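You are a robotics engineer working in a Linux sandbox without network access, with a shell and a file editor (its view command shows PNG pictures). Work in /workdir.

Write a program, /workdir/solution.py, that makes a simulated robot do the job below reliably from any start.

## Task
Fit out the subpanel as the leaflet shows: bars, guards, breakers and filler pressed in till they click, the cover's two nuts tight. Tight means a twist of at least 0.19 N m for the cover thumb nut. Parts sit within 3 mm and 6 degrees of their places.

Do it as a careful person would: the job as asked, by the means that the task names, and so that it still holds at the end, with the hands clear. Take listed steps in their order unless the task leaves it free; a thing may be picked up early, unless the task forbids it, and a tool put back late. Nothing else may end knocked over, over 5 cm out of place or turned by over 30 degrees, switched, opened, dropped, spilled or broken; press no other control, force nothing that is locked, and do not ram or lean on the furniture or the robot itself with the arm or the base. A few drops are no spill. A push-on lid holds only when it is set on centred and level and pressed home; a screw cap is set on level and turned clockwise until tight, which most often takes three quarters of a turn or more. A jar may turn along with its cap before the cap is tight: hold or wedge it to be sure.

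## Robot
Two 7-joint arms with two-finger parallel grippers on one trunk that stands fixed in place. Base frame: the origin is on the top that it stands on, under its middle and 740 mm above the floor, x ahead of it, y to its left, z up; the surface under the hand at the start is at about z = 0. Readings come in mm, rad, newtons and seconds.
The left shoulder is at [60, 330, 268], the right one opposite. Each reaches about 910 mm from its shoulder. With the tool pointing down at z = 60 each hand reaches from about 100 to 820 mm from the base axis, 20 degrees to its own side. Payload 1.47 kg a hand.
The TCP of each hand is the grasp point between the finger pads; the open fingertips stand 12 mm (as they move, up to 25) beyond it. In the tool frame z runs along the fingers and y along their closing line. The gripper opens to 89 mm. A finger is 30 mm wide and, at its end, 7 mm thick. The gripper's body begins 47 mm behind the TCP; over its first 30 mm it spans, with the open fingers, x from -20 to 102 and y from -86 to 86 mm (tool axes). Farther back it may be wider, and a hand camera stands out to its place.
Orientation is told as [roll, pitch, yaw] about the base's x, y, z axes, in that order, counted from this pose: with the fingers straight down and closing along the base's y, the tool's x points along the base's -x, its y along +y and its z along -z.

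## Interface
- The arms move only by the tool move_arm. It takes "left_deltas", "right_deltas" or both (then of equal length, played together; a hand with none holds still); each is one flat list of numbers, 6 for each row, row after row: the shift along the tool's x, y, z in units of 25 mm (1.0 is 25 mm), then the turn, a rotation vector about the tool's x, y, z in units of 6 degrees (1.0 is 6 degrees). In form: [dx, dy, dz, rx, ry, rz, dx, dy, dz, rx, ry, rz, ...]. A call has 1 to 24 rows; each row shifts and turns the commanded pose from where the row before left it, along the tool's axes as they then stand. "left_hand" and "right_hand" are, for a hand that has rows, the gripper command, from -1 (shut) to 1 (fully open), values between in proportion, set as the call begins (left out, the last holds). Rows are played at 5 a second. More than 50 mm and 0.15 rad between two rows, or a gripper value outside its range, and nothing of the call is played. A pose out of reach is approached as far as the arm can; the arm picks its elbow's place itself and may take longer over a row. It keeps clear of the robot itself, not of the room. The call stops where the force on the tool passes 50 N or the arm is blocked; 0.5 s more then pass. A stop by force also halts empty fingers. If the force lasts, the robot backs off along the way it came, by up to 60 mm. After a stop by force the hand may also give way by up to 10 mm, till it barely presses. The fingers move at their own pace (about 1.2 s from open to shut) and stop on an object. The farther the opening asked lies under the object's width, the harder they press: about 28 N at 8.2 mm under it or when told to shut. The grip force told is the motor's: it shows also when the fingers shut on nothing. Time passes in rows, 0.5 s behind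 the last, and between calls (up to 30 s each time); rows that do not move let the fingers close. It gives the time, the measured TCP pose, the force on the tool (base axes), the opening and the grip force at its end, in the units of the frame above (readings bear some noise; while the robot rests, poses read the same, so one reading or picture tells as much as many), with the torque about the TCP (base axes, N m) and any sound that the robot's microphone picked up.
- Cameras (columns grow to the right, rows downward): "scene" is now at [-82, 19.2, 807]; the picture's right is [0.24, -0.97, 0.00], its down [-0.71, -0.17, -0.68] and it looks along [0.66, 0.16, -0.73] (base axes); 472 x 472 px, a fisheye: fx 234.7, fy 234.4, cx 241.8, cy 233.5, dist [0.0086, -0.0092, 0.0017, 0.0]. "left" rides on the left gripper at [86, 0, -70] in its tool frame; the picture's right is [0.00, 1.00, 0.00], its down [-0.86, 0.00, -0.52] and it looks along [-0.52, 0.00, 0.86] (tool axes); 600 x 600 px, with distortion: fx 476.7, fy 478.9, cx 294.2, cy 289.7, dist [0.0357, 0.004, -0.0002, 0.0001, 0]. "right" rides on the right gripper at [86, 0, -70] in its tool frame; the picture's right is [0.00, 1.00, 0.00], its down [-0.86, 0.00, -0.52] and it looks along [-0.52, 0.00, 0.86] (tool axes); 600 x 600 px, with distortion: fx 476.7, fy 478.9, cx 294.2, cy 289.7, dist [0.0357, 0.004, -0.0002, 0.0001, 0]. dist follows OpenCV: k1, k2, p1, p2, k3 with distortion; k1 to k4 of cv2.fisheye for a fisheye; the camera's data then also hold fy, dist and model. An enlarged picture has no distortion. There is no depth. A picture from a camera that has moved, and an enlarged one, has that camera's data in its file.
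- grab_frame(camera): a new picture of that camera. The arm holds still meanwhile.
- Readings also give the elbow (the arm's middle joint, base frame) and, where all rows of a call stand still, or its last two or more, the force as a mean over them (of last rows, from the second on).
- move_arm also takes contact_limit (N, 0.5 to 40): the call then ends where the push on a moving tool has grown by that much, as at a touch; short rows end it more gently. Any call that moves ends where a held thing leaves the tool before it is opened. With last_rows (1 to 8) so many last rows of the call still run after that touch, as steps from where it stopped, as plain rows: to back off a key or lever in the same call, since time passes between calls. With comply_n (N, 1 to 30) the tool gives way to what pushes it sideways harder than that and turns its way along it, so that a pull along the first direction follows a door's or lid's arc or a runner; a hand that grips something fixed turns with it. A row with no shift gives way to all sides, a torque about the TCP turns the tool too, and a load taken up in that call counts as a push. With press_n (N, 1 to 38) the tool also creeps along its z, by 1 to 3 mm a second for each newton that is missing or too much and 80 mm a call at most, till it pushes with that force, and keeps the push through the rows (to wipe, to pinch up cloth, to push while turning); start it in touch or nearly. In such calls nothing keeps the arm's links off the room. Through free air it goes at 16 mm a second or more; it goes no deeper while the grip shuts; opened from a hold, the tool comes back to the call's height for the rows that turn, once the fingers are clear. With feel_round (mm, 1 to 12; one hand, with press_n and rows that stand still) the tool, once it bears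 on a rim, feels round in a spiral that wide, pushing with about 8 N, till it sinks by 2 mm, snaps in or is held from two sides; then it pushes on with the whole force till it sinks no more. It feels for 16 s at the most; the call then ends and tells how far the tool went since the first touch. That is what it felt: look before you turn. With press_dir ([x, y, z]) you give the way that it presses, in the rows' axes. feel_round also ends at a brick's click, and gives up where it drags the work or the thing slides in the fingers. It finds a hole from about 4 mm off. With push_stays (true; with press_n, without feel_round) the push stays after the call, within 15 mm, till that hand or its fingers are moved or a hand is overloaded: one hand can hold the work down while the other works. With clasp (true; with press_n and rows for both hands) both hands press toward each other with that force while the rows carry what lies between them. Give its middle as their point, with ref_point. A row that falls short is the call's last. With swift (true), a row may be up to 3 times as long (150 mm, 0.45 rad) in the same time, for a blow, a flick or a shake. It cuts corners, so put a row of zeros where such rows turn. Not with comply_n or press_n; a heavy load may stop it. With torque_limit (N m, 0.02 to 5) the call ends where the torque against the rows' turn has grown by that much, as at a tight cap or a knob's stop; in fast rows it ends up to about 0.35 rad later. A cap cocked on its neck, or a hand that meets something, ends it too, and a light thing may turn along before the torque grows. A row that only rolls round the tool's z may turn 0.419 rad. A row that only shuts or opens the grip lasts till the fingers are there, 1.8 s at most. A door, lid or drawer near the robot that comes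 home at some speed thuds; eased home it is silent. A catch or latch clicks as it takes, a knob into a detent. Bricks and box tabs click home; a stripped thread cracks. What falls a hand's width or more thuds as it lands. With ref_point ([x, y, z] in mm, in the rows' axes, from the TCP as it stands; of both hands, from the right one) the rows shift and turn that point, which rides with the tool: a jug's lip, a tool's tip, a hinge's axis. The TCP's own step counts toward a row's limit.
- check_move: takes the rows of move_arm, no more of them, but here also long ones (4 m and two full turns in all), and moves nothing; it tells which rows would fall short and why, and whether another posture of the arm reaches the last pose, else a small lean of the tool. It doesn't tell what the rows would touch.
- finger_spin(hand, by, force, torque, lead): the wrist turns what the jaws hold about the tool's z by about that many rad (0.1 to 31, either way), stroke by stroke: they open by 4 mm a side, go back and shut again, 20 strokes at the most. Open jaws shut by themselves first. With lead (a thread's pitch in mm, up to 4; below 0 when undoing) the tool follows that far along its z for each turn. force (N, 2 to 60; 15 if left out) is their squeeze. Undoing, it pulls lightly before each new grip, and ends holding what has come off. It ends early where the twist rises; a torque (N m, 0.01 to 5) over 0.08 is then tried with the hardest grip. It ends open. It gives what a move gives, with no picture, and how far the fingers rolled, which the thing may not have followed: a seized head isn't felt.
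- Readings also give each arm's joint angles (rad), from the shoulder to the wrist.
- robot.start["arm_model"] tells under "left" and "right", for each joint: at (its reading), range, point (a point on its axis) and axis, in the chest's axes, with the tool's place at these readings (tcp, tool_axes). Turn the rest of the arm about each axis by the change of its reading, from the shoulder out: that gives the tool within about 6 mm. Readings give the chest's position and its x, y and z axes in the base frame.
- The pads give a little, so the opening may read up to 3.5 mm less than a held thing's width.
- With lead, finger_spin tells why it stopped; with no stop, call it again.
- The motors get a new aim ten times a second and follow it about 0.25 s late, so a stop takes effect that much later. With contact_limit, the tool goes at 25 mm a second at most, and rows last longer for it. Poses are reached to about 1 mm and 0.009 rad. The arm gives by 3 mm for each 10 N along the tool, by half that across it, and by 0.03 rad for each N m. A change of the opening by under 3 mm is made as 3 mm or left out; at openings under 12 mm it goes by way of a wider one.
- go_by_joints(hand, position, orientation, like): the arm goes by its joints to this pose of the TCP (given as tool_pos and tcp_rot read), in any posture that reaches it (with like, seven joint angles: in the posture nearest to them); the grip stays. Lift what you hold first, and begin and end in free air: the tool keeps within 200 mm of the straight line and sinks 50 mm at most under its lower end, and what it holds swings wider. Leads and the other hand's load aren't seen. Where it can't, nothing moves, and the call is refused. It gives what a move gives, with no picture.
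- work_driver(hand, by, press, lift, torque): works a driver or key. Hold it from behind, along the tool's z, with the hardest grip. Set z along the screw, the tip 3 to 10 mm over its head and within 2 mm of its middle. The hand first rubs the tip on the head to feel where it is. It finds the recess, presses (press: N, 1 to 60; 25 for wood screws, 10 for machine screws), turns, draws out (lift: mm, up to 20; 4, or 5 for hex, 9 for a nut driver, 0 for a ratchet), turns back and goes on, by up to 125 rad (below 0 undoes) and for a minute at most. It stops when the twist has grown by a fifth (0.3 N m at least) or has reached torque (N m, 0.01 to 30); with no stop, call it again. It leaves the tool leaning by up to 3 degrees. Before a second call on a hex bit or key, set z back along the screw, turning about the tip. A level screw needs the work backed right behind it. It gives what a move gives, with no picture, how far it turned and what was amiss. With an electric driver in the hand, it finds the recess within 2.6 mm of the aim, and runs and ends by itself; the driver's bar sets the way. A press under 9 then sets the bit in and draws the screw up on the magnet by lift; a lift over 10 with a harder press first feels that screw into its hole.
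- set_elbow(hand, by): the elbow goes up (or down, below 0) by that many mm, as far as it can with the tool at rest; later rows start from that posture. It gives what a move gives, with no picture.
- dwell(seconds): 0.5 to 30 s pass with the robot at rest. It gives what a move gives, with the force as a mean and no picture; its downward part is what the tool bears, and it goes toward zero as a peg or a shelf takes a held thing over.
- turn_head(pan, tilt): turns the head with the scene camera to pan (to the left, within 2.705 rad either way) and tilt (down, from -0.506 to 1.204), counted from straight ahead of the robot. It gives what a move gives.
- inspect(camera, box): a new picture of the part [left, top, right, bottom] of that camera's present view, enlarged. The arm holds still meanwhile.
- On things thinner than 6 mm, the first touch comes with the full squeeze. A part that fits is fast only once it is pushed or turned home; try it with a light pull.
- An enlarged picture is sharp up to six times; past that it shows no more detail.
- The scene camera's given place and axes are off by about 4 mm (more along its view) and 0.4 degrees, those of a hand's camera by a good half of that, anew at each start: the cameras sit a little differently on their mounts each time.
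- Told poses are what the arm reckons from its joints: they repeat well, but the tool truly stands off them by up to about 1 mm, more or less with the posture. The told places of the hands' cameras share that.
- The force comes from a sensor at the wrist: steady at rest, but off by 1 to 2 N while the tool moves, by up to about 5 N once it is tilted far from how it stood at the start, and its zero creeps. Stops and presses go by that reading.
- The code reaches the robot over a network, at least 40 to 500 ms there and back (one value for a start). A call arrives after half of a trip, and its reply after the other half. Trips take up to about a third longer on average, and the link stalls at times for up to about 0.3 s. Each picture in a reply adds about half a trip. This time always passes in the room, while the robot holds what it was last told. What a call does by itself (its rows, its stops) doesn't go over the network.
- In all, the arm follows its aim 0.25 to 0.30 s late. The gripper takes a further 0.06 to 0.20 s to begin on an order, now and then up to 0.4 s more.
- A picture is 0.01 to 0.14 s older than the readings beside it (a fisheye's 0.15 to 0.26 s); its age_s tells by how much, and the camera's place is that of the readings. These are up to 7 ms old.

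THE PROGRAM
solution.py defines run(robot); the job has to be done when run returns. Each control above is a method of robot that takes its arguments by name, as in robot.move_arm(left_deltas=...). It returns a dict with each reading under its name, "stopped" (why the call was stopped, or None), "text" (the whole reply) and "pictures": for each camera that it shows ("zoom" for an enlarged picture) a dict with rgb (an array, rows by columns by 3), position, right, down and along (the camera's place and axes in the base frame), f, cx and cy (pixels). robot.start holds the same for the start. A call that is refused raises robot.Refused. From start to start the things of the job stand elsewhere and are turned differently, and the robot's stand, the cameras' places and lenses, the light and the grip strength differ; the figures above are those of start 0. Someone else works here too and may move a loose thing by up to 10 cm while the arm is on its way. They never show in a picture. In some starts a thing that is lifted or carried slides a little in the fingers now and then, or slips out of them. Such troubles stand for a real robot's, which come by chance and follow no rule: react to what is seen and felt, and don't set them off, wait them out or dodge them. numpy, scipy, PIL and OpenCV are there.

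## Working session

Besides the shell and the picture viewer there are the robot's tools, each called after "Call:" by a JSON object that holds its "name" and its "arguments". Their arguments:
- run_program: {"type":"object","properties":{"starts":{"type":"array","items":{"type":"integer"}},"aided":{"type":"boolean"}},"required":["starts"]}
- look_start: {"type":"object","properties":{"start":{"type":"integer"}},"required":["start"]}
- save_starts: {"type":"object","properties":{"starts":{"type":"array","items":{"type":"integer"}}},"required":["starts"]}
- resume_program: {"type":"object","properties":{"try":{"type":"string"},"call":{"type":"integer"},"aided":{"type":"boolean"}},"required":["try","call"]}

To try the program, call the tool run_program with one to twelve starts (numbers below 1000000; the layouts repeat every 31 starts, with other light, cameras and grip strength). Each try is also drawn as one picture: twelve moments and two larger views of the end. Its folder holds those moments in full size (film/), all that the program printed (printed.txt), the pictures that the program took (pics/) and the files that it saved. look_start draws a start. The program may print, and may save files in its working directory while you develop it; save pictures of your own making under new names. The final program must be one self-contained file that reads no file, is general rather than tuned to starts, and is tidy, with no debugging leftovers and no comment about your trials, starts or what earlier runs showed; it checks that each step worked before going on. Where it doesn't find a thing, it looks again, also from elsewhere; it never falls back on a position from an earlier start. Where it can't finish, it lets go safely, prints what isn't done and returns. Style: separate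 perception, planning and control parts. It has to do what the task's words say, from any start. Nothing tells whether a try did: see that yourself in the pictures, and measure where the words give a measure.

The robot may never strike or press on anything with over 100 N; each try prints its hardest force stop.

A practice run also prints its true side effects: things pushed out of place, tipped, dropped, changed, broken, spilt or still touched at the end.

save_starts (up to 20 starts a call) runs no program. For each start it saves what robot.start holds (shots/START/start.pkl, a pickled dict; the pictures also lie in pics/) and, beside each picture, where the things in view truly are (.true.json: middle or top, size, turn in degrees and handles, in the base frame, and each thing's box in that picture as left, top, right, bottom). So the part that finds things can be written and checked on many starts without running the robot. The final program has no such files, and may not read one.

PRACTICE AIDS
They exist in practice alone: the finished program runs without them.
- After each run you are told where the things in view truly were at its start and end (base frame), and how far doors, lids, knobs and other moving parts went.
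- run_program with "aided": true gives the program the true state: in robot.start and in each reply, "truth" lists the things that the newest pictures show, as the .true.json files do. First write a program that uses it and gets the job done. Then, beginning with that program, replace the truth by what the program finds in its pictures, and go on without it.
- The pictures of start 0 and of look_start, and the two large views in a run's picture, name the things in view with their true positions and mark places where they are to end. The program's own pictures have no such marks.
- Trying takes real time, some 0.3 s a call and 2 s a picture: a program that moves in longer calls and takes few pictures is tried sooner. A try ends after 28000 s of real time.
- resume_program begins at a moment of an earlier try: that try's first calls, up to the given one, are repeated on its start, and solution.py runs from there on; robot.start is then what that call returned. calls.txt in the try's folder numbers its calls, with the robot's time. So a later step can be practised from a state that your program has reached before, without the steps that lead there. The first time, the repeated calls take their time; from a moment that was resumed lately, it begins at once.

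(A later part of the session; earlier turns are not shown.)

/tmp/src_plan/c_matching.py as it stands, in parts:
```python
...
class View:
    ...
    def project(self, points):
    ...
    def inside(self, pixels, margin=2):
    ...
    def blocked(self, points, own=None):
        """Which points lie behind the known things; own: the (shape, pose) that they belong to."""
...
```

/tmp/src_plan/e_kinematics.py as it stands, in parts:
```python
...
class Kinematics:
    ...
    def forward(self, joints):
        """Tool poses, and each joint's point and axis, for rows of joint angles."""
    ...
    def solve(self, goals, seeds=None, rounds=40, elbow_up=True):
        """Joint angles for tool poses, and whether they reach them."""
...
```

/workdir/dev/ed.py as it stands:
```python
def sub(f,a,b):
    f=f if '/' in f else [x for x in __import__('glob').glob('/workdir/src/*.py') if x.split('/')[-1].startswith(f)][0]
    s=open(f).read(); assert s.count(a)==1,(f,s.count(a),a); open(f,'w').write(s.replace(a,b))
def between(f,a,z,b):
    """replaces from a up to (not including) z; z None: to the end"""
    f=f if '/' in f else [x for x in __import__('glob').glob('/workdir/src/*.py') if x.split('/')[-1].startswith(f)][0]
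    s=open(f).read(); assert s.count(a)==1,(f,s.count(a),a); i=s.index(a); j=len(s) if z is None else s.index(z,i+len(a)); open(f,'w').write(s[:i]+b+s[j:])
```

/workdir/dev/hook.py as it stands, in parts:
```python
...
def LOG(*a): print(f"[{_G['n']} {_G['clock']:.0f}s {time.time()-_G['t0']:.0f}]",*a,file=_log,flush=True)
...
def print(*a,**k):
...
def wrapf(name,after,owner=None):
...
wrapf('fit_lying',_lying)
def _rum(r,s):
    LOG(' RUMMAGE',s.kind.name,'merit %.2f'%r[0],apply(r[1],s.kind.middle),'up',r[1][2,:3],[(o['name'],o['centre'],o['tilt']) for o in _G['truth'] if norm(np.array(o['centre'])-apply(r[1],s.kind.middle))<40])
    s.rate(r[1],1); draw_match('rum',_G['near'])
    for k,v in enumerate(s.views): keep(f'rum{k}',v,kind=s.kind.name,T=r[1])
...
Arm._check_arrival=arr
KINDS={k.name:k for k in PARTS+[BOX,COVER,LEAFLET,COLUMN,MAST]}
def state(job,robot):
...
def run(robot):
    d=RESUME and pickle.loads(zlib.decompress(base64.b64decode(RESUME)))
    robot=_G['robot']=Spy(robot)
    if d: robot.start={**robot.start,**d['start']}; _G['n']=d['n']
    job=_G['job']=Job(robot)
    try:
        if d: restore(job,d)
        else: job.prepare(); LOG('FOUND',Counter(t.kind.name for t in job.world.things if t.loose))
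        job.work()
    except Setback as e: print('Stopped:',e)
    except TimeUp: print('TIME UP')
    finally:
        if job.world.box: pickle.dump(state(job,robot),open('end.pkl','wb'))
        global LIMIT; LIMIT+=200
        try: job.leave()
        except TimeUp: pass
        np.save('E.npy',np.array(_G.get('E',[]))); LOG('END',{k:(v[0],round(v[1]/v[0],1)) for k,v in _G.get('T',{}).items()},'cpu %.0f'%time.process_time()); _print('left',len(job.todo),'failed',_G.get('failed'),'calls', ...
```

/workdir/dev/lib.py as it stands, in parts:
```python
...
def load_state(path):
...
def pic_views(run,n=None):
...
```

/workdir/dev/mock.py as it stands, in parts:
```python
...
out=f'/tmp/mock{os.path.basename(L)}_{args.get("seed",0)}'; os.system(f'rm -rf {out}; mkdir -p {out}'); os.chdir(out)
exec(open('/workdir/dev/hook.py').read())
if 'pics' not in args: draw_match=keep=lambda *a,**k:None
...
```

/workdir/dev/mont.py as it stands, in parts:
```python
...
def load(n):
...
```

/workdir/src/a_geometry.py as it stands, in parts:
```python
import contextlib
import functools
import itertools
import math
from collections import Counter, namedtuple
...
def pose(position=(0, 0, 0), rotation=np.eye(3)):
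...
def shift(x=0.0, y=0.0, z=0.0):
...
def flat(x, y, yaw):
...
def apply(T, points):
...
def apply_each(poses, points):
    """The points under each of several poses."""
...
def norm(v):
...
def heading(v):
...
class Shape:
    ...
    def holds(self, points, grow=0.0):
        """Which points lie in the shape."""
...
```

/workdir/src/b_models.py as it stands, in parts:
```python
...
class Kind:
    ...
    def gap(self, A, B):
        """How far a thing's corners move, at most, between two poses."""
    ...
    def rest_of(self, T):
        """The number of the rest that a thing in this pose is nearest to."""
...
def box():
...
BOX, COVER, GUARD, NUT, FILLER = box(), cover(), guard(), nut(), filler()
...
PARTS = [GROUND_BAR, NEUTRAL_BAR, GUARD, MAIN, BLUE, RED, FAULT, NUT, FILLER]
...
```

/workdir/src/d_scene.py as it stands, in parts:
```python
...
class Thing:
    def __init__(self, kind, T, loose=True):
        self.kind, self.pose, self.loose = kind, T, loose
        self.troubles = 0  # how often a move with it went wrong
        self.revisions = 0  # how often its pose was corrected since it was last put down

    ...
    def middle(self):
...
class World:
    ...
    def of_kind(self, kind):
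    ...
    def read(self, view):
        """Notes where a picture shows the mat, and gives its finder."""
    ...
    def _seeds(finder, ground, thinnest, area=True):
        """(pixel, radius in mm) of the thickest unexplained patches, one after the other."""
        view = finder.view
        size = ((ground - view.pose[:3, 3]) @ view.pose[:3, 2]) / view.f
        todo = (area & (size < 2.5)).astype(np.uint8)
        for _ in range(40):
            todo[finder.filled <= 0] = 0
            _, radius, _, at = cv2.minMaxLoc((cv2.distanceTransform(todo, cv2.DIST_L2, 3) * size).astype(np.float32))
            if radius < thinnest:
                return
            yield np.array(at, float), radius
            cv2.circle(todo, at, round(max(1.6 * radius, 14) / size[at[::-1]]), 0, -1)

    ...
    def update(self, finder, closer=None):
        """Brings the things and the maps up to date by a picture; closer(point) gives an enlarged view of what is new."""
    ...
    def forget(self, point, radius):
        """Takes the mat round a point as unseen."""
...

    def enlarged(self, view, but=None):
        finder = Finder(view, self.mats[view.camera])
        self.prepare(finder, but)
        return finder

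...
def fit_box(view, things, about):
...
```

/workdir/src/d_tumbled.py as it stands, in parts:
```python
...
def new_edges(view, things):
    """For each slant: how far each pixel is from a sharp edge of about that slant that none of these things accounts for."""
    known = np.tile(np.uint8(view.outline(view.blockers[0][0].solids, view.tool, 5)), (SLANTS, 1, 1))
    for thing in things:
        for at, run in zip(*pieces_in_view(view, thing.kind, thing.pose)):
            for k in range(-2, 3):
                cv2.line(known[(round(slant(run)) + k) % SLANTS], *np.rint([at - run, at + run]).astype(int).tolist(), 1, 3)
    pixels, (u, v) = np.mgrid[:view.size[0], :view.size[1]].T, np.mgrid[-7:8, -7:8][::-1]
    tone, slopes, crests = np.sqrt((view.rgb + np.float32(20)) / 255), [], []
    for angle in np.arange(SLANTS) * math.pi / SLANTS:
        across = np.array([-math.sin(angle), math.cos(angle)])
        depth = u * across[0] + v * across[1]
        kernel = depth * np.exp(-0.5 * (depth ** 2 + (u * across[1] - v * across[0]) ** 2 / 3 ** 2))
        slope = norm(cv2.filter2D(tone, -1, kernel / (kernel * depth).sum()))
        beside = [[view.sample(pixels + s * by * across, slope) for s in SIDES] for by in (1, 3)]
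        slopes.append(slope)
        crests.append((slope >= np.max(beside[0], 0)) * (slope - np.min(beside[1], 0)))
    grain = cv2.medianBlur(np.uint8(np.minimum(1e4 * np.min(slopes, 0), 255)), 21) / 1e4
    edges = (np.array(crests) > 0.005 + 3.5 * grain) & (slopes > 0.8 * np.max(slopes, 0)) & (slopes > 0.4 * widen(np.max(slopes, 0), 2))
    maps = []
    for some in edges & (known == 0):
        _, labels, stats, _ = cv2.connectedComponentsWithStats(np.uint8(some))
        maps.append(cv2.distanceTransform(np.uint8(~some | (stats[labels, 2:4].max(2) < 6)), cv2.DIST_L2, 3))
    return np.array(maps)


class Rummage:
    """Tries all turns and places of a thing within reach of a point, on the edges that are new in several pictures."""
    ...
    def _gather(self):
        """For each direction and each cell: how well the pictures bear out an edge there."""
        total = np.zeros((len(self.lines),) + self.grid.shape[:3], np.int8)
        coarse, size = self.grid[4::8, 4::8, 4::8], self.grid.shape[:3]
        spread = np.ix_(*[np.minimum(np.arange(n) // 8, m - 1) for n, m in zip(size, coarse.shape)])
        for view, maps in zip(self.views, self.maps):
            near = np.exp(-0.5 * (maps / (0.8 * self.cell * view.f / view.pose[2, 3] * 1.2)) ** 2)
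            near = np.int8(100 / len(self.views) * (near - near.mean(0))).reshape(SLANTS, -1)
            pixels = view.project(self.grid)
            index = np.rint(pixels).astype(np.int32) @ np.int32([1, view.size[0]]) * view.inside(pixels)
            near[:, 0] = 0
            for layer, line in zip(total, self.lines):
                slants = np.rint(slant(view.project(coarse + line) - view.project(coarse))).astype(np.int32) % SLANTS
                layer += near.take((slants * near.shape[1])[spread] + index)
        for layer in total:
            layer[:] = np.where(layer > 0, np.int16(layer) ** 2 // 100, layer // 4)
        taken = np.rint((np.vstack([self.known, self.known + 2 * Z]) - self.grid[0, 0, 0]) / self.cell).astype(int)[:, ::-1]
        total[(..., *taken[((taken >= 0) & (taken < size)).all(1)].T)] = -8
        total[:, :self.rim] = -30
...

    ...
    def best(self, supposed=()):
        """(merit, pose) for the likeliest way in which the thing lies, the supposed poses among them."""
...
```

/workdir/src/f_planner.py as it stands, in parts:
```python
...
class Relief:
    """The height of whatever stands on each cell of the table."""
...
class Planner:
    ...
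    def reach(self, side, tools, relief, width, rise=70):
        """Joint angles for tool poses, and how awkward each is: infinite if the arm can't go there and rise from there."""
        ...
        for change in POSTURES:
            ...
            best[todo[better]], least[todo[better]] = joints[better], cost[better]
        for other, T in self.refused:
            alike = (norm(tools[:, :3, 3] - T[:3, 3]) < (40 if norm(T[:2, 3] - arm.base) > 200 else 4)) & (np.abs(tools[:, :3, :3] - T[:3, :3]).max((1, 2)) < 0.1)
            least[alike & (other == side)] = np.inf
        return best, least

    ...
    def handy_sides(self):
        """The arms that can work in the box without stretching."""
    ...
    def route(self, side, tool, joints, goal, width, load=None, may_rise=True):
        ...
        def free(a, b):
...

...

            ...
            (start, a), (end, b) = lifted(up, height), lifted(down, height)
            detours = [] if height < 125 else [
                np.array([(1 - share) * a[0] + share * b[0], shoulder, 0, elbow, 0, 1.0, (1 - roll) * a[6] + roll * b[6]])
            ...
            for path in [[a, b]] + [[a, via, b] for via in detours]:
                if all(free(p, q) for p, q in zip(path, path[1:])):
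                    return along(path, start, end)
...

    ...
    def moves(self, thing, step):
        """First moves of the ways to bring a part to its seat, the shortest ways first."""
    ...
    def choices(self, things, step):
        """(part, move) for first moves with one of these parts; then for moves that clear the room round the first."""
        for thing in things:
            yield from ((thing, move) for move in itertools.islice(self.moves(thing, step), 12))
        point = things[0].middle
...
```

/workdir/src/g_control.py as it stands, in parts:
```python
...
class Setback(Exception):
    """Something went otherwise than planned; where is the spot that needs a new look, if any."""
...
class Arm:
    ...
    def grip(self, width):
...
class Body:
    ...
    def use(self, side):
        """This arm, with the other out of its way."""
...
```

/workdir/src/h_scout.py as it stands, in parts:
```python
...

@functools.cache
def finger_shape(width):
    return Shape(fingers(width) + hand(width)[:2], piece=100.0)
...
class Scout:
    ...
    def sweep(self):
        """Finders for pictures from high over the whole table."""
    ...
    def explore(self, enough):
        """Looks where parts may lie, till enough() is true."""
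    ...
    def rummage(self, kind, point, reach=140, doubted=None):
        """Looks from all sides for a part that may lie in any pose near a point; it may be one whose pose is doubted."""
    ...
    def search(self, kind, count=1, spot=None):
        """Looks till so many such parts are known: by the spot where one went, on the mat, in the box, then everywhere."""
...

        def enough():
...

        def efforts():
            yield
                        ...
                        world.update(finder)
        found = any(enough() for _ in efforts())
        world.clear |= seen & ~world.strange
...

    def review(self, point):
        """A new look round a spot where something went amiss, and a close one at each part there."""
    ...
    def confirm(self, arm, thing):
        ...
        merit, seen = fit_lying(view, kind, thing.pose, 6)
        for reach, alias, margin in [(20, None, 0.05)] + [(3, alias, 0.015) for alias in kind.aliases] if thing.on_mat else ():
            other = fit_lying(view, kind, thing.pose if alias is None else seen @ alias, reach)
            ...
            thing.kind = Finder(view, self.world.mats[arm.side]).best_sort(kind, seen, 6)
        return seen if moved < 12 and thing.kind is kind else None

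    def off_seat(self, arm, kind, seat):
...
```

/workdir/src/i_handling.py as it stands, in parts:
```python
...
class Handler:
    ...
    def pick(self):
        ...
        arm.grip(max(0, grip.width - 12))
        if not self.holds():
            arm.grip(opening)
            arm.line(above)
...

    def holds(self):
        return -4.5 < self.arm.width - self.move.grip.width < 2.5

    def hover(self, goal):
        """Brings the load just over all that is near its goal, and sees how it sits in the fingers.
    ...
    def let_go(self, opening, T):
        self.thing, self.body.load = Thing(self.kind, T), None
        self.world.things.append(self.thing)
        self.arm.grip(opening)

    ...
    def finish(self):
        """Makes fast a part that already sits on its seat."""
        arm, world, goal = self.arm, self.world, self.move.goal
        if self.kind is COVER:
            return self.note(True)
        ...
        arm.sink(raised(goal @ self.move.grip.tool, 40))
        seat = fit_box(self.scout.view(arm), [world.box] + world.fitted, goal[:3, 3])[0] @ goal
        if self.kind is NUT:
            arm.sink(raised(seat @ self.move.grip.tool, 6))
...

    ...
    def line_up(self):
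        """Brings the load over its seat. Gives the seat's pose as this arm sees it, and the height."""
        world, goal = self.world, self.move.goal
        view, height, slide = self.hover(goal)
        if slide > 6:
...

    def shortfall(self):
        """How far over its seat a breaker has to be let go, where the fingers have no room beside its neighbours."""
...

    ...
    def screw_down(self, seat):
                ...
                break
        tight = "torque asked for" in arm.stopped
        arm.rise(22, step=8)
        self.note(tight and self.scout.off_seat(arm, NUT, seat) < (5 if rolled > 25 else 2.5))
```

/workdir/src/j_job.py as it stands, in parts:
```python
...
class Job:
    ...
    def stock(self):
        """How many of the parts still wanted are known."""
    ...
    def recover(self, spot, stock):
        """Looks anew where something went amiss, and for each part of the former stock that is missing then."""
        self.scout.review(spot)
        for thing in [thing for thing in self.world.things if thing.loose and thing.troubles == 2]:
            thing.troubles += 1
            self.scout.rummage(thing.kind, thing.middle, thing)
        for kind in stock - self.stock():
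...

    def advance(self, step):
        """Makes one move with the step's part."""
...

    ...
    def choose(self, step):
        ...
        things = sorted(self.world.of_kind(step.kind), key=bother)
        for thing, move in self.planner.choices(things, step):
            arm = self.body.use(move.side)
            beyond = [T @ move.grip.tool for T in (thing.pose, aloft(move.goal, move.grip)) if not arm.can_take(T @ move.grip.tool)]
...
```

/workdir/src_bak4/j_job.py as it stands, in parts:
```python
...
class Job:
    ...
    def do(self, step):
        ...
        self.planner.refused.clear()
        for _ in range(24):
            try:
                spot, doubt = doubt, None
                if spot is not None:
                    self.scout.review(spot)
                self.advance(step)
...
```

```bash
cd /workdir; export OMP_NUM_THREADS=1 OPENBLAS_NUM_THREADS=1; python3 - <<'E'
import sys; sys.path.insert(0,'dev')
from ed import *
between('h_sc','        def efforts():','        found = any(enough()','''        def comb_mat():
            yield self.explore(enough)
            for puzzle in world.puzzles_near(box if spot is None else spot)[:3]:
                yield self.rummage(kind, puzzle, 60)

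        def efforts():
            yield
            if spot is not None:
                if norm((spot - box)[:2]) < 200:
                    yield self.rummage(kind, box + 0.4 * (spot - box))
                world.forget(spot, 280)
            yield from comb_mat()
            for thing in [world.box] + (world.of_kind(COVER) if kind is not COVER else []):
                yield self.rummage(kind, thing.middle)
            world.forget(box, math.inf)
            for finder in self.sweep():
                world.update(finder)
            yield from comb_mat()
''')
sub('d_scene','''    def enlarged(self, view, but=None):''','''    def puzzles_near(self, point):
        """The separate spots, the nearest first, where something still isn't made out."""
        spots = []
        for spot in sorted(self.puzzles, key=lambda spot: norm(spot - point)):
            if all(norm(spot - other) > 50 for other in spots + [thing.middle for thing in self.things if thing.loose]):
                spots.append(spot)
        return spots

    def enlarged(self, view, but=None):''')
sub('h_sc','''[(3, alias, 0.015) for alias in kind.aliases]''','''[(3, alias, 0.015 + 0.04 * thing.revisions) for alias in kind.aliases]''')
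sub('h_sc','''        return seen if moved < 12 and thing.kind is kind else None
''','''        if moved < 12 and thing.kind is kind:
            return seen
        thing.revisions += 1
        return None
''')
# ---- handling
sub('i_h','''        if not self.holds():
            arm.grip(opening)''','''        if not self.holds(3 if self.kind is NUT else 2):
            arm.grip(opening)''')
sub('i_h','''    def holds(self):
        return -4.5 < self.arm.width - self.move.grip.width < 2.5''','''    def holds(self, slack=4.5):
        return -slack < self.arm.width - self.move.grip.width < 2.5''')
sub('i_h','''        self.thing, self.body.load = Thing(self.kind, T), None
''','''        self.thing.pose, self.thing.revisions, self.body.load = T, 0, None
''')
sub('i_h','''        seat = fit_box(self.scout.view(arm), [world.box] + world.fitted, goal[:3, 3])[0] @ goal
''','''        seat = self.seat_in(self.scout.view(arm))
''')
sub('i_h','''        arm, world, goal = self.arm, self.world, self.move.goal
        if self.kind is COVER:''','''        arm, goal = self.arm, self.move.goal
        if self.kind is COVER:''')
between('i_h','        world, goal = self.world, self.move.goal\n','    def shortfall(self):','''        view, height, slide = self.hover(self.move.goal)
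        if slide > 6:
            view, height, slide = self.hover(self.move.goal)
        if slide == math.inf:
            raise Setback("the part can't be made out between the fingers")
        return self.seat_in(view), height

    def seat_in(self, view):
        """The seat's pose as a picture shows it. The cover has play on its studs, so it is no guide to them."""
        guides = [thing for thing in [self.world.box] + self.world.fitted if (self.kind, thing.kind) != (NUT, COVER)]
        return fit_box(view, guides, self.move.goal[:3, 3])[0] @ self.move.goal

''')
sub('i_h','''        tight = "torque asked for" in arm.stopped
''','''        tight = "torque asked for" in arm.stopped
        if arm.width < self.move.grip.width + 6:
            arm.grip(self.move.grip.width + 10)
''')
# ---- planner
between('f_pl','        for other, T in self.refused:','        return best, least','''        strikes = np.zeros(len(tools))
        for T in [T for other, T in self.refused if other == side]:
            apart, turned = norm(tools[:, :3, 3] - T[:3, 3]), np.abs(tools[:, :3, :3] - T[:3, :3]).max(1)
            least[(apart < (40 if norm(T[:2, 3] - arm.base) > 200 else 4)) & (turned.max(1) < 0.1)] = np.inf
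            strikes += (apart < 40) * np.maximum(0, 1 - turned[:, 2] / 0.4)  # the same posture but for the hand's roll
        return best, np.where(strikes < 2.5, least + strikes, np.inf)
''')
sub('f_pl','''        return best, np.where(strikes < 2.5, least + strikes, np.inf)
        return best, least''','''        return best, np.where(strikes < 2.5, least + strikes, np.inf)''')
between('f_pl','            detours = [] if height < 125 else [','                if all(free(p, q)','''            in_turn = [np.where(np.repeat(order, (1, 5, 1)), a, b) for order in itertools.permutations((0, 1, 1))]
            in_turn += [a + b - via for via in in_turn]
            drawn_in = [np.array([(1 - share) * a[0] + share * b[0], shoulder, 0, elbow, 0, 1.0, (1 - roll) * a[6] + roll * b[6]])
                        for shoulder, elbow in ((0.0, 2.0), (-0.3, 2.0), (0.1, 1.5)) for share, roll in ((0.5, 0.5), (0, 0), (1, 1), (0, 1), (1, 0))]
            for path in [[a, b]] + [[a, via, b] for via in in_turn * bool(load) + drawn_in if height > 80]:
''')
sub('f_pl','''for order in itertools.permutations((0, 1, 1))]
            in_turn += [a + b - via for via in in_turn]
''','''for order in itertools.product((0, 1), repeat=3)][1:-1]
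''')
sub('f_pl','''for move in itertools.islice(self.moves(thing, step), 12))''','''for move in self.moves(thing, step))''')
# ---- job
between('j_job','        for thing, move in self.planner.choices(things, step):','            arm = self.body.use(move.side)','''        for _ in range(24):
            thing, move = next(self.planner.choices(things, step), (None, None))
            if not move:
                break
''')
between('j_job','        self.scout.review(spot)','    def advance(self, step):','''        known = [thing for thing in self.world.things if thing.troubles < 2 or norm(thing.middle - spot) > 70]
        self.scout.review(spot)
        for kind in stock - self.stock():
            with contextlib.suppress(Lost):
                self.scout.search(kind, stock[kind], spot)

''')
E
sed -n 40,75p src/j_job.py
```

```text
                print(f"The {arm.side} arm stays where it is: {setback}")
        for step in self.todo:
            print(f"Not done: {step.name}")

    def do(self, step):
        """Works at one step till its part is fast."""
        doubt, setbacks, stock, fitted = None, 0, self.stock(), len(self.world.fitted)
        self.planner.refused.clear()
        self.finishes = 0
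        for _ in range(30):
            try:
                spot, doubt = doubt, None
                if spot is not None:
                    self.recover(spot, stock)
                stock = self.stock()
                if setbacks == 4:  # the right part may yet lie elsewhere
                    self.scout.explore(lambda: False)
                self.advance(step)
            except Setback as setback:
                print(f"{step.name}: {setback}")
                doubt, setbacks = setback.where, setbacks + (4 if isinstance(setback, Lost) else 1)
            if len(self.world.fitted) > fitted:
                return
            if setbacks > 11:
                break
        raise Setback(f"giving up on the {step.name}")

    def recover(self, spot, stock):
        """Looks anew where something went amiss, and for each part of the former stock that is missing then."""
        known = [thing for thing in self.world.things if thing.troubles < 2 or norm(thing.middle - spot) > 70]
        self.scout.review(spot)
        for kind in stock - self.stock():
            with contextlib.suppress(Lost):
                self.scout.search(kind, stock[kind], spot)

    def advance(self, step):
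```

```bash
cd /workdir; export OMP_NUM_THREADS=1 OPENBLAS_NUM_THREADS=1; python3 - <<'E'
import sys; sys.path.insert(0,'dev')
from ed import *
between('j_job','        """Looks anew where something went amiss','    def advance(self, step):','''        """Looks anew where something went amiss: for each missing part of the former stock, and at each whose pose is in doubt."""
        known = list(self.world.things)
        self.scout.review(spot)
        for kind in stock - self.stock():
            with contextlib.suppress(Lost):
                self.scout.search(kind, stock[kind], spot)
        for thing in list(self.world.things):
            if thing.loose and thing.kind in PARTS and (thing.doubted or thing.on_mat and thing not in known):
                thing.doubted = False
                self.scout.rummage(thing.kind, thing.middle, 25, thing)

''')
sub('j_job','''            thing.troubles += 1
            if isinstance''','''            thing.troubles, thing.doubted = thing.troubles + 1, setback.where is not None
            if isinstance''')
sub('d_scene','''        self.revisions = 0 ''','''        self.doubted = False  # whether it may lie otherwise than it seemed
        self.revisions = 0 ''')
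sub('j_job','for _ in range(30):','for _ in range(40):')
sub('j_job','setbacks > 11','setbacks > 13')
sub('dev/hook.py',"def _rum(r,s):","def _rum(r,s,sup=()):\n    for T in sup: LOG(' VET moved %.1f'%s.kind.gap(T,r[1]),'rest',s.kind.rest_of(T),'>',s.kind.rest_of(r[1]))")
E
sed -n 62,135p src/j_job.py
cat > dev/t_vet.py <<'E'
import sys,resource; sys.path.insert(0,'/workdir/dev')
from lib import *
for run in sys.argv[1:]:
    run='/workdir/runs/'+run; log=open(run+'/log.txt').read()
    import re
    w,P,steps,d=load_state(sorted(glob.glob(run+'/s0*.pkl'))[0]); side=P.handy_sides()[0]
    views=pic_views(run,11)[7:11]
    for v in views: v.pose=v.told@d['arms'][side][0]; v.camera=side; v.blockers+=[(BOX.shape,w.box.pose)]
    for th in w.things:
        if th.kind in PARTS and sum(v.inside(v.project(th.corners),10).all() and v.blocked(th.corners).mean()<0.3 for v in views)>=3:
            t0=time.process_time(); R=Rummage(views,w.mats,[t for t in w.things if t is not th],th.kind,th.middle,25); k=th.kind
            m,T=R.best([th.pose]); wrong=shift(*th.middle[:2])@flat(0,0,heading(th.pose[:,0]))@k.rests[(k.rest_of(th.pose)+1)%2]; m2,T2=R.best([wrong])
            print(run[-7:],k.name,k.rest_of(th.pose),'merit %.2f moved %.1f rest %d mat %d'%(m,k.gap(T,th.pose),k.rest_of(T),Thing(k,T).on_mat),'| %.2f %.1f'%(m2,k.gap(T2,th.pose)),'%.0fs'%(time.process_time()-t0),resource.getrusage(0).ru_maxrss//1024,flush=True)
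E
(timeout 500 python3 dev/t_vet.py 035_start52 035_start53 035_start54 035_start57 035_start58 035_start59 > /tmp/v1.txt 2>&1 &) ; timeout 500 python3 dev/t_vet.py 035_start60 035_start61 035_start62 035_start64 035_start158 035_start55 > /tmp/v2.txt 2>&1; sleep 5; cat /tmp/v1.txt /tmp/v2.txt
```

```text
                return
            if setbacks > 13:
                break
        raise Setback(f"giving up on the {step.name}")

    def recover(self, spot, stock):
        """Looks anew where something went amiss: for each missing part of the former stock, and at each whose pose is in doubt."""
        known = list(self.world.things)
        self.scout.review(spot)
        for kind in stock - self.stock():
            with contextlib.suppress(Lost):
                self.scout.search(kind, stock[kind], spot)
        for thing in list(self.world.things):
            if thing.loose and thing.kind in PARTS and (thing.doubted or thing.on_mat and thing not in known):
                thing.doubted = False
                self.scout.rummage(thing.kind, thing.middle, 25, thing)

    def advance(self, step):
        """Makes one move with the step's part."""
        self.scout.search(step.kind)
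        handler = self.finisher(step)
        if handler:
            return handler.finish()
        thing, move = self.choose(step)
        self.scout.calibrate(move.side)
        handler = Handler(self.scout, thing, move)
        try:
            if handler.pick():
                handler.fit(step) if move.final else handler.set_down(move.goal)
        except Setback as setback:
            thing.troubles, thing.doubted = thing.troubles + 1, setback.where is not None
            if isinstance(setback, Obstacle):
                self.planner.refused.append((move.side, (move.goal if self.body.load else thing.pose) @ move.grip.tool))
            where = handler.arm.tool[:3, 3]
            if self.body.load and not handler.put_back():
                raise Setback("the part slipped out of the fingers", where) from setback
            raise
        finally:
            if self.body.load:
                handler.put_back()

    def finisher(self, step):
        """A handler for the step's part if it sits loose on its seat already, or None."""
        seat = raised(self.world.box.pose @ step.seat, 3 if step.kind is NUT else 1)
        seated = [thing for thing in self.world.of_kind(step.kind) if step.kind.gap(thing.pose, seat) < 5.5]
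        move = self.planner.finishing_move(step) if seated and self.finishes < 2 else None
        if not move:
            return None
        self.finishes += 1
        return Handler(self.scout, seated[0], move)

    def choose(self, step):
        """The best planned move whose poses the robot can take, and the part that it moves."""
        def bother(thing):
            return thing.troubles // 2, thing.on_mat, step.kind.rest_of(thing.pose) > 0, norm(thing.middle - self.world.box.middle)
        things = sorted(self.world.of_kind(step.kind), key=bother)
        for _ in range(24):
            thing, move = next(self.planner.choices(things, step), (None, None))
            if not move:
                break
            arm = self.body.use(move.side)
            beyond = [T @ move.grip.tool for T in (thing.pose, aloft(move.goal, move.grip)) if not arm.can_take(T @ move.grip.tool)]
            if not beyond:
                return thing, move
            self.planner.refused += [(move.side, tool) for tool in beyond]
        self.planner.refused.clear()
        things[0].troubles += 1
        raise Setback("there is no way to take the part", things[0].middle)


def run(robot):
    job = Job(robot)
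    try:
        job.prepare()
start53 nut 0 merit 1.23 moved 3.1 rest 0 mat 1 | 1.23 3.1 12s 346
start57 ground bar 1 merit 1.25 moved 1.0 rest 1 mat 1 | 1.25 1.0 24s 429
start57 nut 0 merit 1.25 moved 1.2 rest 0 mat 1 | 1.25 1.2 11s 429
start58 nut 0 merit 1.15 moved 0.9 rest 0 mat 1 | 1.15 0.9 10s 434
start60 nut 0 merit 1.26 moved 1.8 rest 0 mat 1 | 1.26 1.8 12s 313
start61 ground bar 1 merit 1.28 moved 1.9 rest 1 mat 1 | 1.28 1.9 25s 437
start62 guard 0 merit 1.20 moved 1.0 rest 0 mat 1 | 1.20 1.0 14s 453
tart158 guard 0 merit 1.21 moved 1.8 rest 0 mat 1 | 1.21 1.8 14s 453
start55 ground bar 1 merit 1.23 moved 1.6 rest 1 mat 1 | 1.23 1.5 24s 453
```

```bash
cd /workdir; export OMP_NUM_THREADS=1 OPENBLAS_NUM_THREADS=1; python3 - <<'E'
import sys; sys.path.insert(0,'dev')
from ed import *
sub('f_pl','''@functools.cache
def all_grips(kind):''','''@functools.lru_cache(1)
def all_grips(kind):''')
sub('d_tum','''    return np.array(maps)
''','''    return np.float16(np.minimum(maps, 100))
''')
sub('d_tum','''            near = np.exp(-0.5 * (maps / (0.8 * self.cell * view.f / view.pose[2, 3] * 1.2)) ** 2)
''','''            near = np.exp(-0.5 * (np.float32(maps) / float(0.96 * self.cell * view.f / view.pose[2, 3])) ** 2)
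''')
sub('d_tum','''            pixels = view.project(self.grid)
            index = np.rint(pixels).astype(np.int32) @ np.int32([1, view.size[0]]) * view.inside(pixels)
''','''            index = np.array([np.rint(pixels) @ (1, view.size[0]) * view.inside(pixels) for pixels in map(view.project, self.grid)], np.int32)
''')
sub('a_geo','import functools\n','import functools\nimport gc\n')
sub('j_job','''        for _ in range(24):
''','''        for _ in range(24):
            gc.collect()  # earlier plans leave large maps behind
''')
E
sed -i 's/next(P.moves(th,st),None); rss/gc.collect(); next(P.moves(th,st),None); rss/' /tmp/mem.py; python3 /tmp/mem.py
```

```text
import rss 93 max 104 traced 0 peak 0 t 1
state rss 99 max 104 traced 4 peak 4 t 1
ground bar rss 160 max 169 traced 29 peak 62 t 31
neutral bar rss 157 max 176 traced 27 peak 71 t 53
left guard rss 145 max 176 traced 25 peak 69 t 54
right guard rss 145 max 176 traced 25 peak 69 t 55
main breaker in bay 1 rss 194 max 194 traced 38 peak 73 t 64
blue breaker in bay 3 rss 194 max 194 traced 36 peak 80 t 74
blue breaker in bay 6 rss 194 max 194 traced 36 peak 79 t 83
red breaker in bay 4 rss 194 max 194 traced 36 peak 79 t 91
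red breaker in bay 5 rss 194 max 194 traced 36 peak 79 t 98
ground fault breaker in bay 7 rss 194 max 194 traced 37 peak 79 t 104
cover rss 194 max 194 traced 35 peak 79 t 107
far nut rss 194 max 194 traced 35 peak 79 t 110
near nut rss 194 max 194 traced 35 peak 79 t 114
filler rss 194 max 194 traced 35 peak 79 t 116
skin rss 185 max 237 traced 36 peak 113 t 117
skin rss 212 max 237 traced 37 peak 87 t 117
skin rss 212 max 237 traced 37 peak 56 t 117
init rss 374 max 374 traced 164 peak 248 t 127
gather rss 487 max 487 traced 277 peak 330 t 131
(np.float64(1.1736394571994984), array([[  0.04,   1.  ,  -0.  , 309.48],
       [ -1.  ,   0.04,   0.  ,  96.6 ],
       [  0.  ,   0.  ,   1.  ,  20.83],
       [  0.  ,   0.  ,   0.  ,   1.  ]]))
best rss 375 max 487 traced 164 peak 330 t 180
```

```bash
cd /workdir; export OMP_NUM_THREADS=1 OPENBLAS_NUM_THREADS=1; cat > /tmp/t52.py <<'E'
import sys; sys.path.insert(0,'/workdir/dev')
from lib import *
w,P,steps,d=load_state('runs/035_start52/s0668.pkl'); P.refused=[]; st=steps[0]; th=w.of_kind(NUT)
for k in range(14):
    t0=time.process_time(); t,m=next(P.choices(th,st),(None,None))
    if not m: print('none'); break
    T=t.pose@m.grip.tool; q,c=P.reach(m.side,T,Relief(w,t),m.opening)
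    print(m.side,m.final,'z',T[:3,2],'x',T[:3,0],q[0],'%.2f'%c[0],'%.0fs'%(time.process_time()-t0),flush=True); P.refused.append((m.side,T))
E
python3 /tmp/t52.py
```

```text
right True z [ 0. -0. -1.] x [0.5  0.87 0.  ] [-0.37 -0.24  0.73  2.95 -2.73 -0.41  2.06] 2.16 2s
right True z [ 0. -0. -1.] x [0.87 0.5  0.  ] [-0.37 -0.24  0.73  2.95 -2.73 -0.41  2.58] 3.17 2s
right True z [ 0.  0. -1.] x [-0.98  0.17  0.  ] [-0.37 -0.24  0.73  2.95 -2.73 -0.41  0.14] 4.17 2s
left False z [ 0.4  -0.69 -0.61] x [ 0.3  -0.53  0.79] [ 1.45  0.53 -0.    2.09 -2.39  0.47  2.7 ] 1.22 3s
right False z [ 0.35 -0.61 -0.71] x [ 0.35 -0.61  0.71] [ 1.4  -0.17 -0.    3.02 -0.56  1.02  2.92] 2.14 2s
right False z [-0.5  -0.   -0.87] x [-0.87 -0.    0.5 ] [ 0.33 -0.31  0.    3.01  0.2   0.95 -2.97] 2.29 3s
right False z [-0.22  0.13 -0.97] x [-0.84  0.48  0.26] [-0.73  0.08  0.88  2.79 -2.93 -0.51  0.48] 3.94 3s
left False z [ 0.   -0.61 -0.79] x [-0.    0.79 -0.61] [ 0.97  0.62  0.44  2.24  0.2  -0.31  2.61] 1.40 5s
right False z [ 0.   -0.61 -0.79] x [-0.    0.79 -0.61] [ 1.06 -0.19 -0.    2.97 -0.36  0.99 -0.21] 0.62 4s
left False z [ 0.   -0.5  -0.87] x [-0.    0.87 -0.5 ] [ 1.16  0.56  0.26  2.16  0.28 -0.08  2.63] 2.83 4s
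right False z [ 0.   -0.5  -0.87] x [-0.    0.87 -0.5 ] [ 0.18 -0.63  1.13  3.07  0.4   0.93 -0.83] 1.84 5s
left False z [ 0.   -0.38 -0.92] x [-0.    0.92 -0.38] [1.35 0.55 0.05 2.07 0.29 0.15 2.68] 3.52 5s
right False z [ 0.35 -0.61 -0.71] x [ 0.35 -0.61  0.71] [ 1.42 -0.14 -0.    3.   -0.55  1.02  2.93] 3.22 5s
right False z [-0.5  -0.   -0.87] x [-0.87 -0.    0.5 ] [ 0.33 -0.28  0.    2.99  0.2   0.94 -2.98] 3.46 6s
```

```bash
cd /workdir; export OMP_NUM_THREADS=1 OPENBLAS_NUM_THREADS=1; python3 - <<'E'
import sys; sys.path.insert(0,'dev')
from ed import *
sub('dev/hook.py',"KINDS={k.name","""def _route(r,s,side,tool,joints,goal,width,load=None,*a):
    if r and load:
        qs=[s.arms[side].solve(r.lift,joints,14,False)[0][0]]+[q for _,q in r.waypoints]; P=s.arms[side].forward(np.vstack([np.linspace(a,b,8) for a,b in zip(qs,qs[1:])]))[0]
        LOG(' CARRY',load.kind.name,'low %.0f'%apply_each(P,apply(load.pose,load.kind.shape.corners))[...,2].min(1).max(),'len %.0f'%norm(np.diff(P[:,:3,3],axis=0)).sum(),'direct %.0f'%norm((goal-tool)[:2,3]),len(r.waypoints))
wrapf('route',_route,Planner)
KINDS={k.name""")
sub('dev/hook.py',"'cpu %.0f'%time.process_time());","'cpu %.0f'%time.process_time(),'rss',__import__('resource').getrusage(0).ru_maxrss//1024);")
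E
(timeout 560 python3 -u dev/mock.py 24 slip=0.12 seed=1 > mockout/24.txt 2>&1 &); timeout 560 python3 -u dev/mock.py 22 slip=0.12 move=0.1 seed=2 > mockout/22.txt 2>&1; sleep 8; cat mockout/24.txt mockout/22.txt; grep -hE "CARRY|VET|RUMM" /tmp/mock24_1/log.txt /tmp/mock22_2/log.txt | cut -c1-150
```

```text
MOCK slip ground bar [ 486.84 -144.59    6.5 ]
ground bar: the part slipped out of the fingers
MOCK slip neutral bar [600.63 464.96  50.  ]
neutral bar: the part slipped out of the fingers
MOCK slip red breaker [561.57 377.36  36.5 ]
red breaker in bay 4: the part slipped out of the fingers
left 0 failed [] calls 843 clock 1816.0561631621938 real 332
MOCK END 24 loose: [] cpu 329
MOCK HIT gripper on mast 30.0 [  -7.32 -175.39  458.4 ] UNGUARDED
MOCK FORCE STOP
neutral bar: the force on the tool passed 50 N
MOCK HIT gripper on mast 30.0 [  -7.32 -175.39  458.4 ] UNGUARDED
MOCK FORCE STOP
MOCK HIT gripper on mast 30.0 [  -7.32 -175.39  458.4 ] UNGUARDED
MOCK FORCE STOP
MOCK HIT gripper on mast 30.0 [  -7.32 -175.39  458.4 ] UNGUARDED
MOCK FORCE STOP
MOCK HIT gripper on mast 30.0 [  -7.32 -175.39  458.4 ] UNGUARDED
MOCK FORCE STOP
MOCK HIT gripper on mast 30.0 [  -7.32 -175.39  458.4 ] UNGUARDED
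MOCK FORCE STOP
MOCK HIT gripper on mast 30.0 [  -7.32 -175.39  458.4 ] UNGUARDED
MOCK FORCE STOP
MOCK HIT gripper on mast 30.0 [  -7.32 -175.39  458.4 ] UNGUARDED
MOCK FORCE STOP
MOCK HIT gripper on mast 30.0 [  -7.32 -175.39  458.4 ] UNGUARDED
MOCK FORCE STOP
MOCK HIT gripper on mast 30.0 [  -7.32 -175.39  458.4 ] UNGUARDED
MOCK FORCE STOP
MOCK HIT gripper on mast 30.0 [  -7.32 -175.39  458.4 ] UNGUARDED
MOCK FORCE STOP
MOCK HIT gripper on mast 30.0 [  -7.32 -175.39  458.4 ] UNGUARDED
MOCK FORCE STOP
MOCK HIT gripper on mast 30.0 [  -7.32 -175.39  458.4 ] UNGUARDED
MOCK FORCE STOP
neutral bar: the place can't be seen from enough sides
MOCK HIT gripper on mast 30.0 [  -7.32 -175.39  458.4 ] UNGUARDED
MOCK FORCE STOP
neutral bar: the force on the tool passed 50 N
MOCK HIT gripper on mast 30.0 [  -7.32 -175.39  458.4 ] UNGUARDED
MOCK FORCE STOP
MOCK HIT gripper on mast 30.0 [  -7.32 -175.39  458.4 ] UNGUARDED
MOCK FORCE STOP
MOCK HIT gripper on mast 30.0 [  -7.32 -175.39  458.4 ] UNGUARDED
MOCK FORCE STOP
MOCK HIT gripper on mast 30.0 [  -7.32 -175.39  458.4 ] UNGUARDED
MOCK FORCE STOP
MOCK HIT gripper on mast 30.0 [  -7.32 -175.39  458.4 ] UNGUARDED
MOCK FORCE STOP
MOCK HIT gripper on mast 30.0 [  -7.32 -175.39  458.4 ] UNGUARDED
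MOCK FORCE STOP
MOCK HIT gripper on mast 30.0 [  -7.32 -175.39  458.4 ] UNGUARDED
MOCK FORCE STOP
MOCK HIT gripper on mast 30.0 [  -7.32 -175.39  458.4 ] UNGUARDED
MOCK FORCE STOP
MOCK HIT gripper on mast 30.0 [  -7.32 -175.39  458.4 ] UNGUARDED
MOCK FORCE STOP
MOCK HIT gripper on mast 30.0 [  -7.32 -175.39  458.4 ] UNGUARDED
MOCK FORCE STOP
MOCK HIT gripper on mast 30.0 [  -7.32 -175.39  458.4 ] UNGUARDED
MOCK FORCE STOP
MOCK HIT gripper on mast 30.0 [  -7.32 -175.39  458.4 ] UNGUARDED
MOCK FORCE STOP
neutral bar: the place can't be seen from enough sides
MOCK HIT gripper on mast 30.0 [  -7.32 -175.39  458.4 ] UNGUARDED
MOCK FORCE STOP
MOCK HIT gripper on mast 30.0 [  -7.32 -175.39  458.4 ] UNGUARDED
MOCK FORCE STOP
MOCK HIT gripper on mast 30.0 [  -7.32 -175.39  458.4 ] UNGUARDED
MOCK FORCE STOP
MOCK HIT gripper on mast 30.0 [  -7.32 -175.39  458.4 ] UNGUARDED
MOCK FORCE STOP
MOCK HIT gripper on mast 30.0 [  -7.32 -175.39  458.4 ] UNGUARDED
MOCK FORCE STOP
MOCK HIT gripper on mast 30.0 [  -7.32 -175.39  458.4 ] UNGUARDED
MOCK FORCE STOP
MOCK HIT gripper on mast 30.0 [  -7.32 -175.39  458.4 ] UNGUARDED
MOCK FORCE STOP
MOCK HIT gripper on mast 30.0 [  -7.32 -175.39  458.4 ] UNGUARDED
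MOCK FORCE STOP
MOCK HIT gripper on mast 30.0 [  -7.32 -175.39  458.4 ] UNGUARDED
MOCK FORCE STOP
MOCK HIT gripper on mast 30.0 [  -7.32 -175.39  458.4 ] UNGUARDED
MOCK FORCE STOP
MOCK HIT gripper on mast 30.0 [  -7.32 -175.39  458.4 ] UNGUARDED
MOCK FORCE STOP
MOCK HIT gripper on mast 30.0 [  -7.32 -175.39  458.4 ] UNGUARDED
MOCK FORCE STOP
MOCK HIT gripper on mast 30.0 [  -7.32 -175.39  458.4 ] UNGUARDED
MOCK FORCE STOP
MOCK HIT gripper on mast 30.0 [  -7.32 -175.39  458.4 ] UNGUARDED
MOCK FORCE STOP
MOCK HIT gripper on mast 30.0 [  -7.32 -175.39  458.4 ] UNGUARDED
MOCK FORCE STOP
MOCK HIT gripper on mast 30.0 [  -7.32 -175.39  458.4 ] UNGUARDED
MOCK FORCE STOP
MOCK HIT gripper on mast 30.0 [  -7.32 -175.39  458.4 ] UNGUARDED
MOCK FORCE STOP
MOCK HIT gripper on mast 30.0 [  -7.32 -175.39  458.4 ] UNGUARDED
MOCK FORCE STOP
MOCK HIT gripper on mast 30.0 [  -7.32 -175.39  458.4 ] UNGUARDED
MOCK FORCE STOP
MOCK HIT gripper on mast 30.0 [  -7.32 -175.39  458.4 ] UNGUARDED
MOCK FORCE STOP
MOCK HIT gripper on mast 30.0 [  -7.32 -175.39  458.4 ] UNGUARDED
MOCK FORCE STOP
MOCK HIT gripper on mast 30.0 [  -7.32 -175.39  458.4 ] UNGUARDED
MOCK FORCE STOP
MOCK HIT gripper on mast 30.0 [  -7.32 -175.39  458.4 ] UNGUARDED
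MOCK FORCE STOP
MOCK HIT gripper on mast 30.0 [  -7.32 -175.39  458.4 ] UNGUARDED
MOCK FORCE STOP
MOCK HIT gripper on mast 7.8 [  -7.32 -175.39  488.4 ] UNGUARDED
MOCK HIT gripper on mast 7.8 [  -7.32 -175.39  488.4 ] UNGUARDED
MOCK moved blue breaker [456.3   53.51  12.  ]
MOCK moved main breaker [628.92 219.02  25.  ]
MOCK moved main breaker [624.4  243.18  25.  ]
MOCK slip main breaker [586.97 241.06  25.  ]
main breaker in bay 1: the part slipped out of the fingers
blue breaker in bay 3: the part has moved
MOCK moved blue breaker [609.51 122.12  36.5 ]
blue breaker in bay 3: the part has moved
MOCK slip blue breaker [606.97 103.07  12.  ]
blue breaker in bay 3: the part slipped out of the fingers
MOCK moved blue breaker [362.23 122.51  12.  ]
blue breaker in bay 3: the part has moved
MOCK slip blue breaker [426.9   59.49  12.  ]
blue breaker in bay 3: the part slipped out of the fingers
MOCK moved blue breaker [373.35  83.2   12.  ]
blue breaker in bay 3: the part has moved
MOCK moved blue breaker [595.35 212.67  36.5 ]
blue breaker in bay 3: the part has moved
[70 24s 18]  CARRY ground bar low 119 len 347 direct 333 1
[89 56s 33]  CARRY ground bar low 140 len 130 direct 22 2
[106 94s 81]  VET moved 0.1 rest 1 > 1
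[106 94s 81]  RUMMAGE ground bar merit 1.10 [ 486.84 -144.63    6.5 ] up [ 0.  1. -0.] []
[116 110s 94]  CARRY ground bar low 140 len 136 direct 27 2
[137 152s 100]  CARRY ground bar low 331 len 1058 direct 547 3
[160 201s 103]  CARRY ground bar low 154 len 614 direct 523 2
[192 254s 115]  CARRY neutral bar low 108 len 247 direct 244 2
[214 298s 121]  CARRY neutral bar low 140 len 308 direct 106 2
[231 337s 162]  VET moved 0.1 rest 2 > 2
[231 337s 162]  RUMMAGE neutral bar merit 1.12 [600.55 464.99  50.  ] up [-1.  0.  0.] []
[241 353s 167]  CARRY neutral bar low 170 len 391 direct 51 3
[264 401s 171]  CARRY neutral bar low 147 len 776 direct 406 2
[295 455s 176]  CARRY guard low 91 len 207 direct 205 1
[327 505s 179]  CARRY guard low 208 len 793 direct 413 3
[359 556s 186]  CARRY main breaker low 90 len 159 direct 83 2
[381 596s 190]  CARRY main breaker low 145 len 367 direct 352 2
[406 644s 196]  CARRY blue breaker low 159 len 354 direct 318 1
[426 687s 200]  CARRY blue breaker low 145 len 496 direct 408 2
[452 735s 209]  CARRY blue breaker low 140 len 490 direct 359 2
[475 783s 213]  CARRY blue breaker low 138 len 535 direct 458 2
[511 864s 239]  CARRY red breaker low 225 len 494 direct 432 2
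[536 911s 244]  CARRY red breaker low 90 len 238 direct 225 1
[557 949s 248]  CARRY red breaker low 142 len 512 direct 428 2
[575 991s 287]  VET moved 0.1 rest 0 > 0
[575 991s 287]  RUMMAGE red breaker merit 1.19 [561.59 377.36  36.5 ] up [0. 0. 1.] []
[585 1004s 290]  CARRY red breaker low 136 len 408 direct 392 1
[613 1056s 295]  CARRY red breaker low 90 len 47 direct 29 1
[633 1092s 298]  CARRY red breaker low 131 len 384 direct 374 1
[663 1146s 304]  CARRY ground fault breaker low 90 len 98 direct 93 1
[684 1187s 307]  CARRY ground fault breaker low 132 len 589 direct 552 2
[710 1233s 311]  CARRY cover low 175 len 388 direct 361 1
[731 1269s 315]  CARRY nut low 110 len 335 direct 326 1
[757 1486s 319]  CARRY nut low 94 len 256 direct 242 1
[776 1517s 322]  CARRY nut low 114 len 195 direct 185 2
[804 1744s 327]  CARRY filler low 255 len 695 direct 316 3
[827 1788s 330]  CARRY filler low 116 len 386 direct 369 1
[62 25s 13]  CARRY ground bar low 100 len 241 direct 222 1
[83 67s 21]  CARRY ground bar low 100 len 435 direct 307 3
[104 104s 26]  CARRY ground bar low 91 len 570 direct 539 1
[230 455s 118]  CARRY neutral bar low 140 len 494 direct 461 2
[257 511s 129]  CARRY neutral bar low 100 len 260 direct 231 1
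[276 542s 133]  CARRY neutral bar low 108 len 211 direct 208 1
[306 588s 137]  CARRY guard low 108 len 389 direct 371 1
[338 639s 144]  CARRY guard low 276 len 860 direct 519 3
[385 708s 162]  CARRY main breaker low 140 len 277 direct 54 3
[408 759s 215]  VET moved 0.1 rest 2 > 2
[408 759s 215]  RUMMAGE main breaker merit 1.27 [587.04 241.08  25.  ] up [-1. -0.  0.] []
[417 771s 221]  CARRY main breaker low 140 len 1343 direct 87 3
[442 822s 225]  CARRY main breaker low 134 len 423 direct 360 2
[480 900s 274]  VET moved 0.1 rest 1 > 1
[480 900s 274]  RUMMAGE blue breaker merit 1.04 [456.18  53.52  12.  ] up [ 1. -0.  0.] []
[490 916s 280]  CARRY blue breaker low 140 len 603 direct 238 3
[528 997s 321]  VET moved 0.1 rest 0 > 0
[528 997s 321]  RUMMAGE blue breaker merit 1.09 [609.51 122.16  36.5 ] up [ 0. -0.  1.] []
[539 1015s 323]  CARRY blue breaker low 132 len 412 direct 364 2
[559 1060s 362]  VET moved 0.1 rest 2 > 2
[559 1060s 362]  RUMMAGE blue breaker merit 1.02 [606.98 103.14  12.  ] up [-1.  0. -0.] []
[570 1079s 371]  CARRY blue breaker low 150 len 201 direct 191 1
[603 1142s 416]  VET moved 0.1 rest 2 > 2
[603 1142s 416]  RUMMAGE blue breaker merit 1.25 [362.2  122.47  12.  ] up [-1.  0.  0.] []
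[616 1164s 425]  CARRY blue breaker low 90 len 283 direct 253 2
[636 1210s 472]  VET moved 0.1 rest 1 > 1
[636 1210s 472]  RUMMAGE blue breaker merit 1.24 [426.85  59.47  12.  ] up [ 1.  0. -0.] []
[659 1254s 523]  VET moved 0.1 rest 1 > 1
[659 1254s 523]  RUMMAGE blue breaker merit 1.26 [373.32  83.17  12.  ] up [ 1.  0. -0.] []
[669 1267s 529]  CARRY blue breaker low 100 len 335 direct 312 2
```

```bash
cd /workdir; grep -n -m1 "gripper on mast" /tmp/mock22_2/log.txt; grep -m1 -B14 -A8 "gripper on mast" /tmp/mock22_2/log.txt | cut -c1-260; ls /tmp/mock22_2/*.pkl | head; tail -3 mockout/22.txt
```

```text
63:[130 145s 31] MOCK HIT gripper on mast 30.0 [  -7.32 -175.39  458.4 ] UNGUARDED
[109 112s 27]  box fit [-0.   -0.01  0.05  0.22  0.09  0.04] sup 0.59 seen 467
[111 116s 27]    move_arm l {'contact_limit': 4} p [ 264.2 -174.4   70.2] F [0.  0.  4.8] M [0 0 0] w 12.7  the force on the tool changed by as much as was asked
[111 116s 27]  TOUCH True [-0.04  0.02  4.68] False
[112 117s 27]    move_arm l {} p [ 264.2 -174.4   70.2] F [0.  0.  7.2] M [0 0 0] w 12.7  
[114 120s 27]    move_arm l {'left_hand': -0.57} p [ 264.2 -174.4   70.2] F [0. 0. 0.] M [0 0 0] w 19.0  
[116 124s 27]    move_arm l {'left_hand': -1.0} p [ 264.2 -174.4   92.2] F [0. 0. 0.] M [0 0 0] w 0.0  
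[118 127s 27]    move_arm l {'contact_limit': 4} p [ 264.2 -174.4   80.2] F [0.  0.  4.7] M [0 0 0] w 0.0  the force on the tool changed by as much as was asked
[118 127s 27]  TOUCH True [-0.04 -0.01  4.48] False
[119 128s 27]    move_arm l {} p [ 264.2 -174.4   80.2] F [0.  0.  7.3] M [0 0 0] w 0.0  
[120 130s 27]    move_arm l {} p [ 264.2 -174.4   80.2] F [ 0.  0. 22.] M [0 0 0] w 0.0  
[121 131s 27]    move_arm l {} p [ 264.2 -174.4   78.7] F [ 0.   0.  28.3] M [0 0 0] w 0.0 {'heard': 'snap'} 
[123 134s 27] STEP neutral bar
[125 134s 30] MOVE neutral bar left from [ 68.94 153.15   6.5 ] r1 rest 2 lean -7>83 w 16/30 to [573.98 342.02  50.  ]
[127 138s 31]    move_arm l {'left_hand': -0.33} p [ 264.2 -174.4  283.7] F [0. 0. 0.] M [0 0 0] w 30.0  
[130 145s 31] MOCK HIT gripper on mast 30.0 [  -7.32 -175.39  458.4 ] UNGUARDED
[130 145s 31] MOCK FORCE STOP
[130 149s 31]    go_by_joints l {} p [  -7.3 -175.4  488.4] F [0 0 0] M [0 0 0] w 30.0  the force on the tool passed 50 N
[130 149s 31]   MISS [ -73.54 -330.15  208.31] F [0 0 0] 
[130 149s 31] PRINT neutral bar: the force on the tool passed 50 N
[131 149s 34] MOCK HIT gripper on mast 30.0 [  -7.32 -175.39  458.4 ] UNGUARDED
[131 149s 34] MOCK FORCE STOP
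[131 152s 34]    go_by_joints l {} p [  -7.3 -175.4  488.4] F [0 0 0] M [0 0 0] w 30.0  the force on the tool passed 50 N
[131 152s 34]   MISS [-527.64 -127.02 -106.82] F [0 0 0] 
/tmp/mock22_2/s0050.pkl
/tmp/mock22_2/s0071.pkl
/tmp/mock22_2/s0094.pkl
/tmp/mock22_2/s0123.pkl
/tmp/mock22_2/s0142.pkl
/tmp/mock22_2/s0212.pkl
/tmp/mock22_2/s0247.pkl
/tmp/mock22_2/s0266.pkl
/tmp/mock22_2/s0295.pkl
/tmp/mock22_2/s0325.pkl
blue breaker in bay 3: the part has moved
MOCK moved blue breaker [595.35 212.67  36.5 ]
blue breaker in bay 3: the part has moved
```

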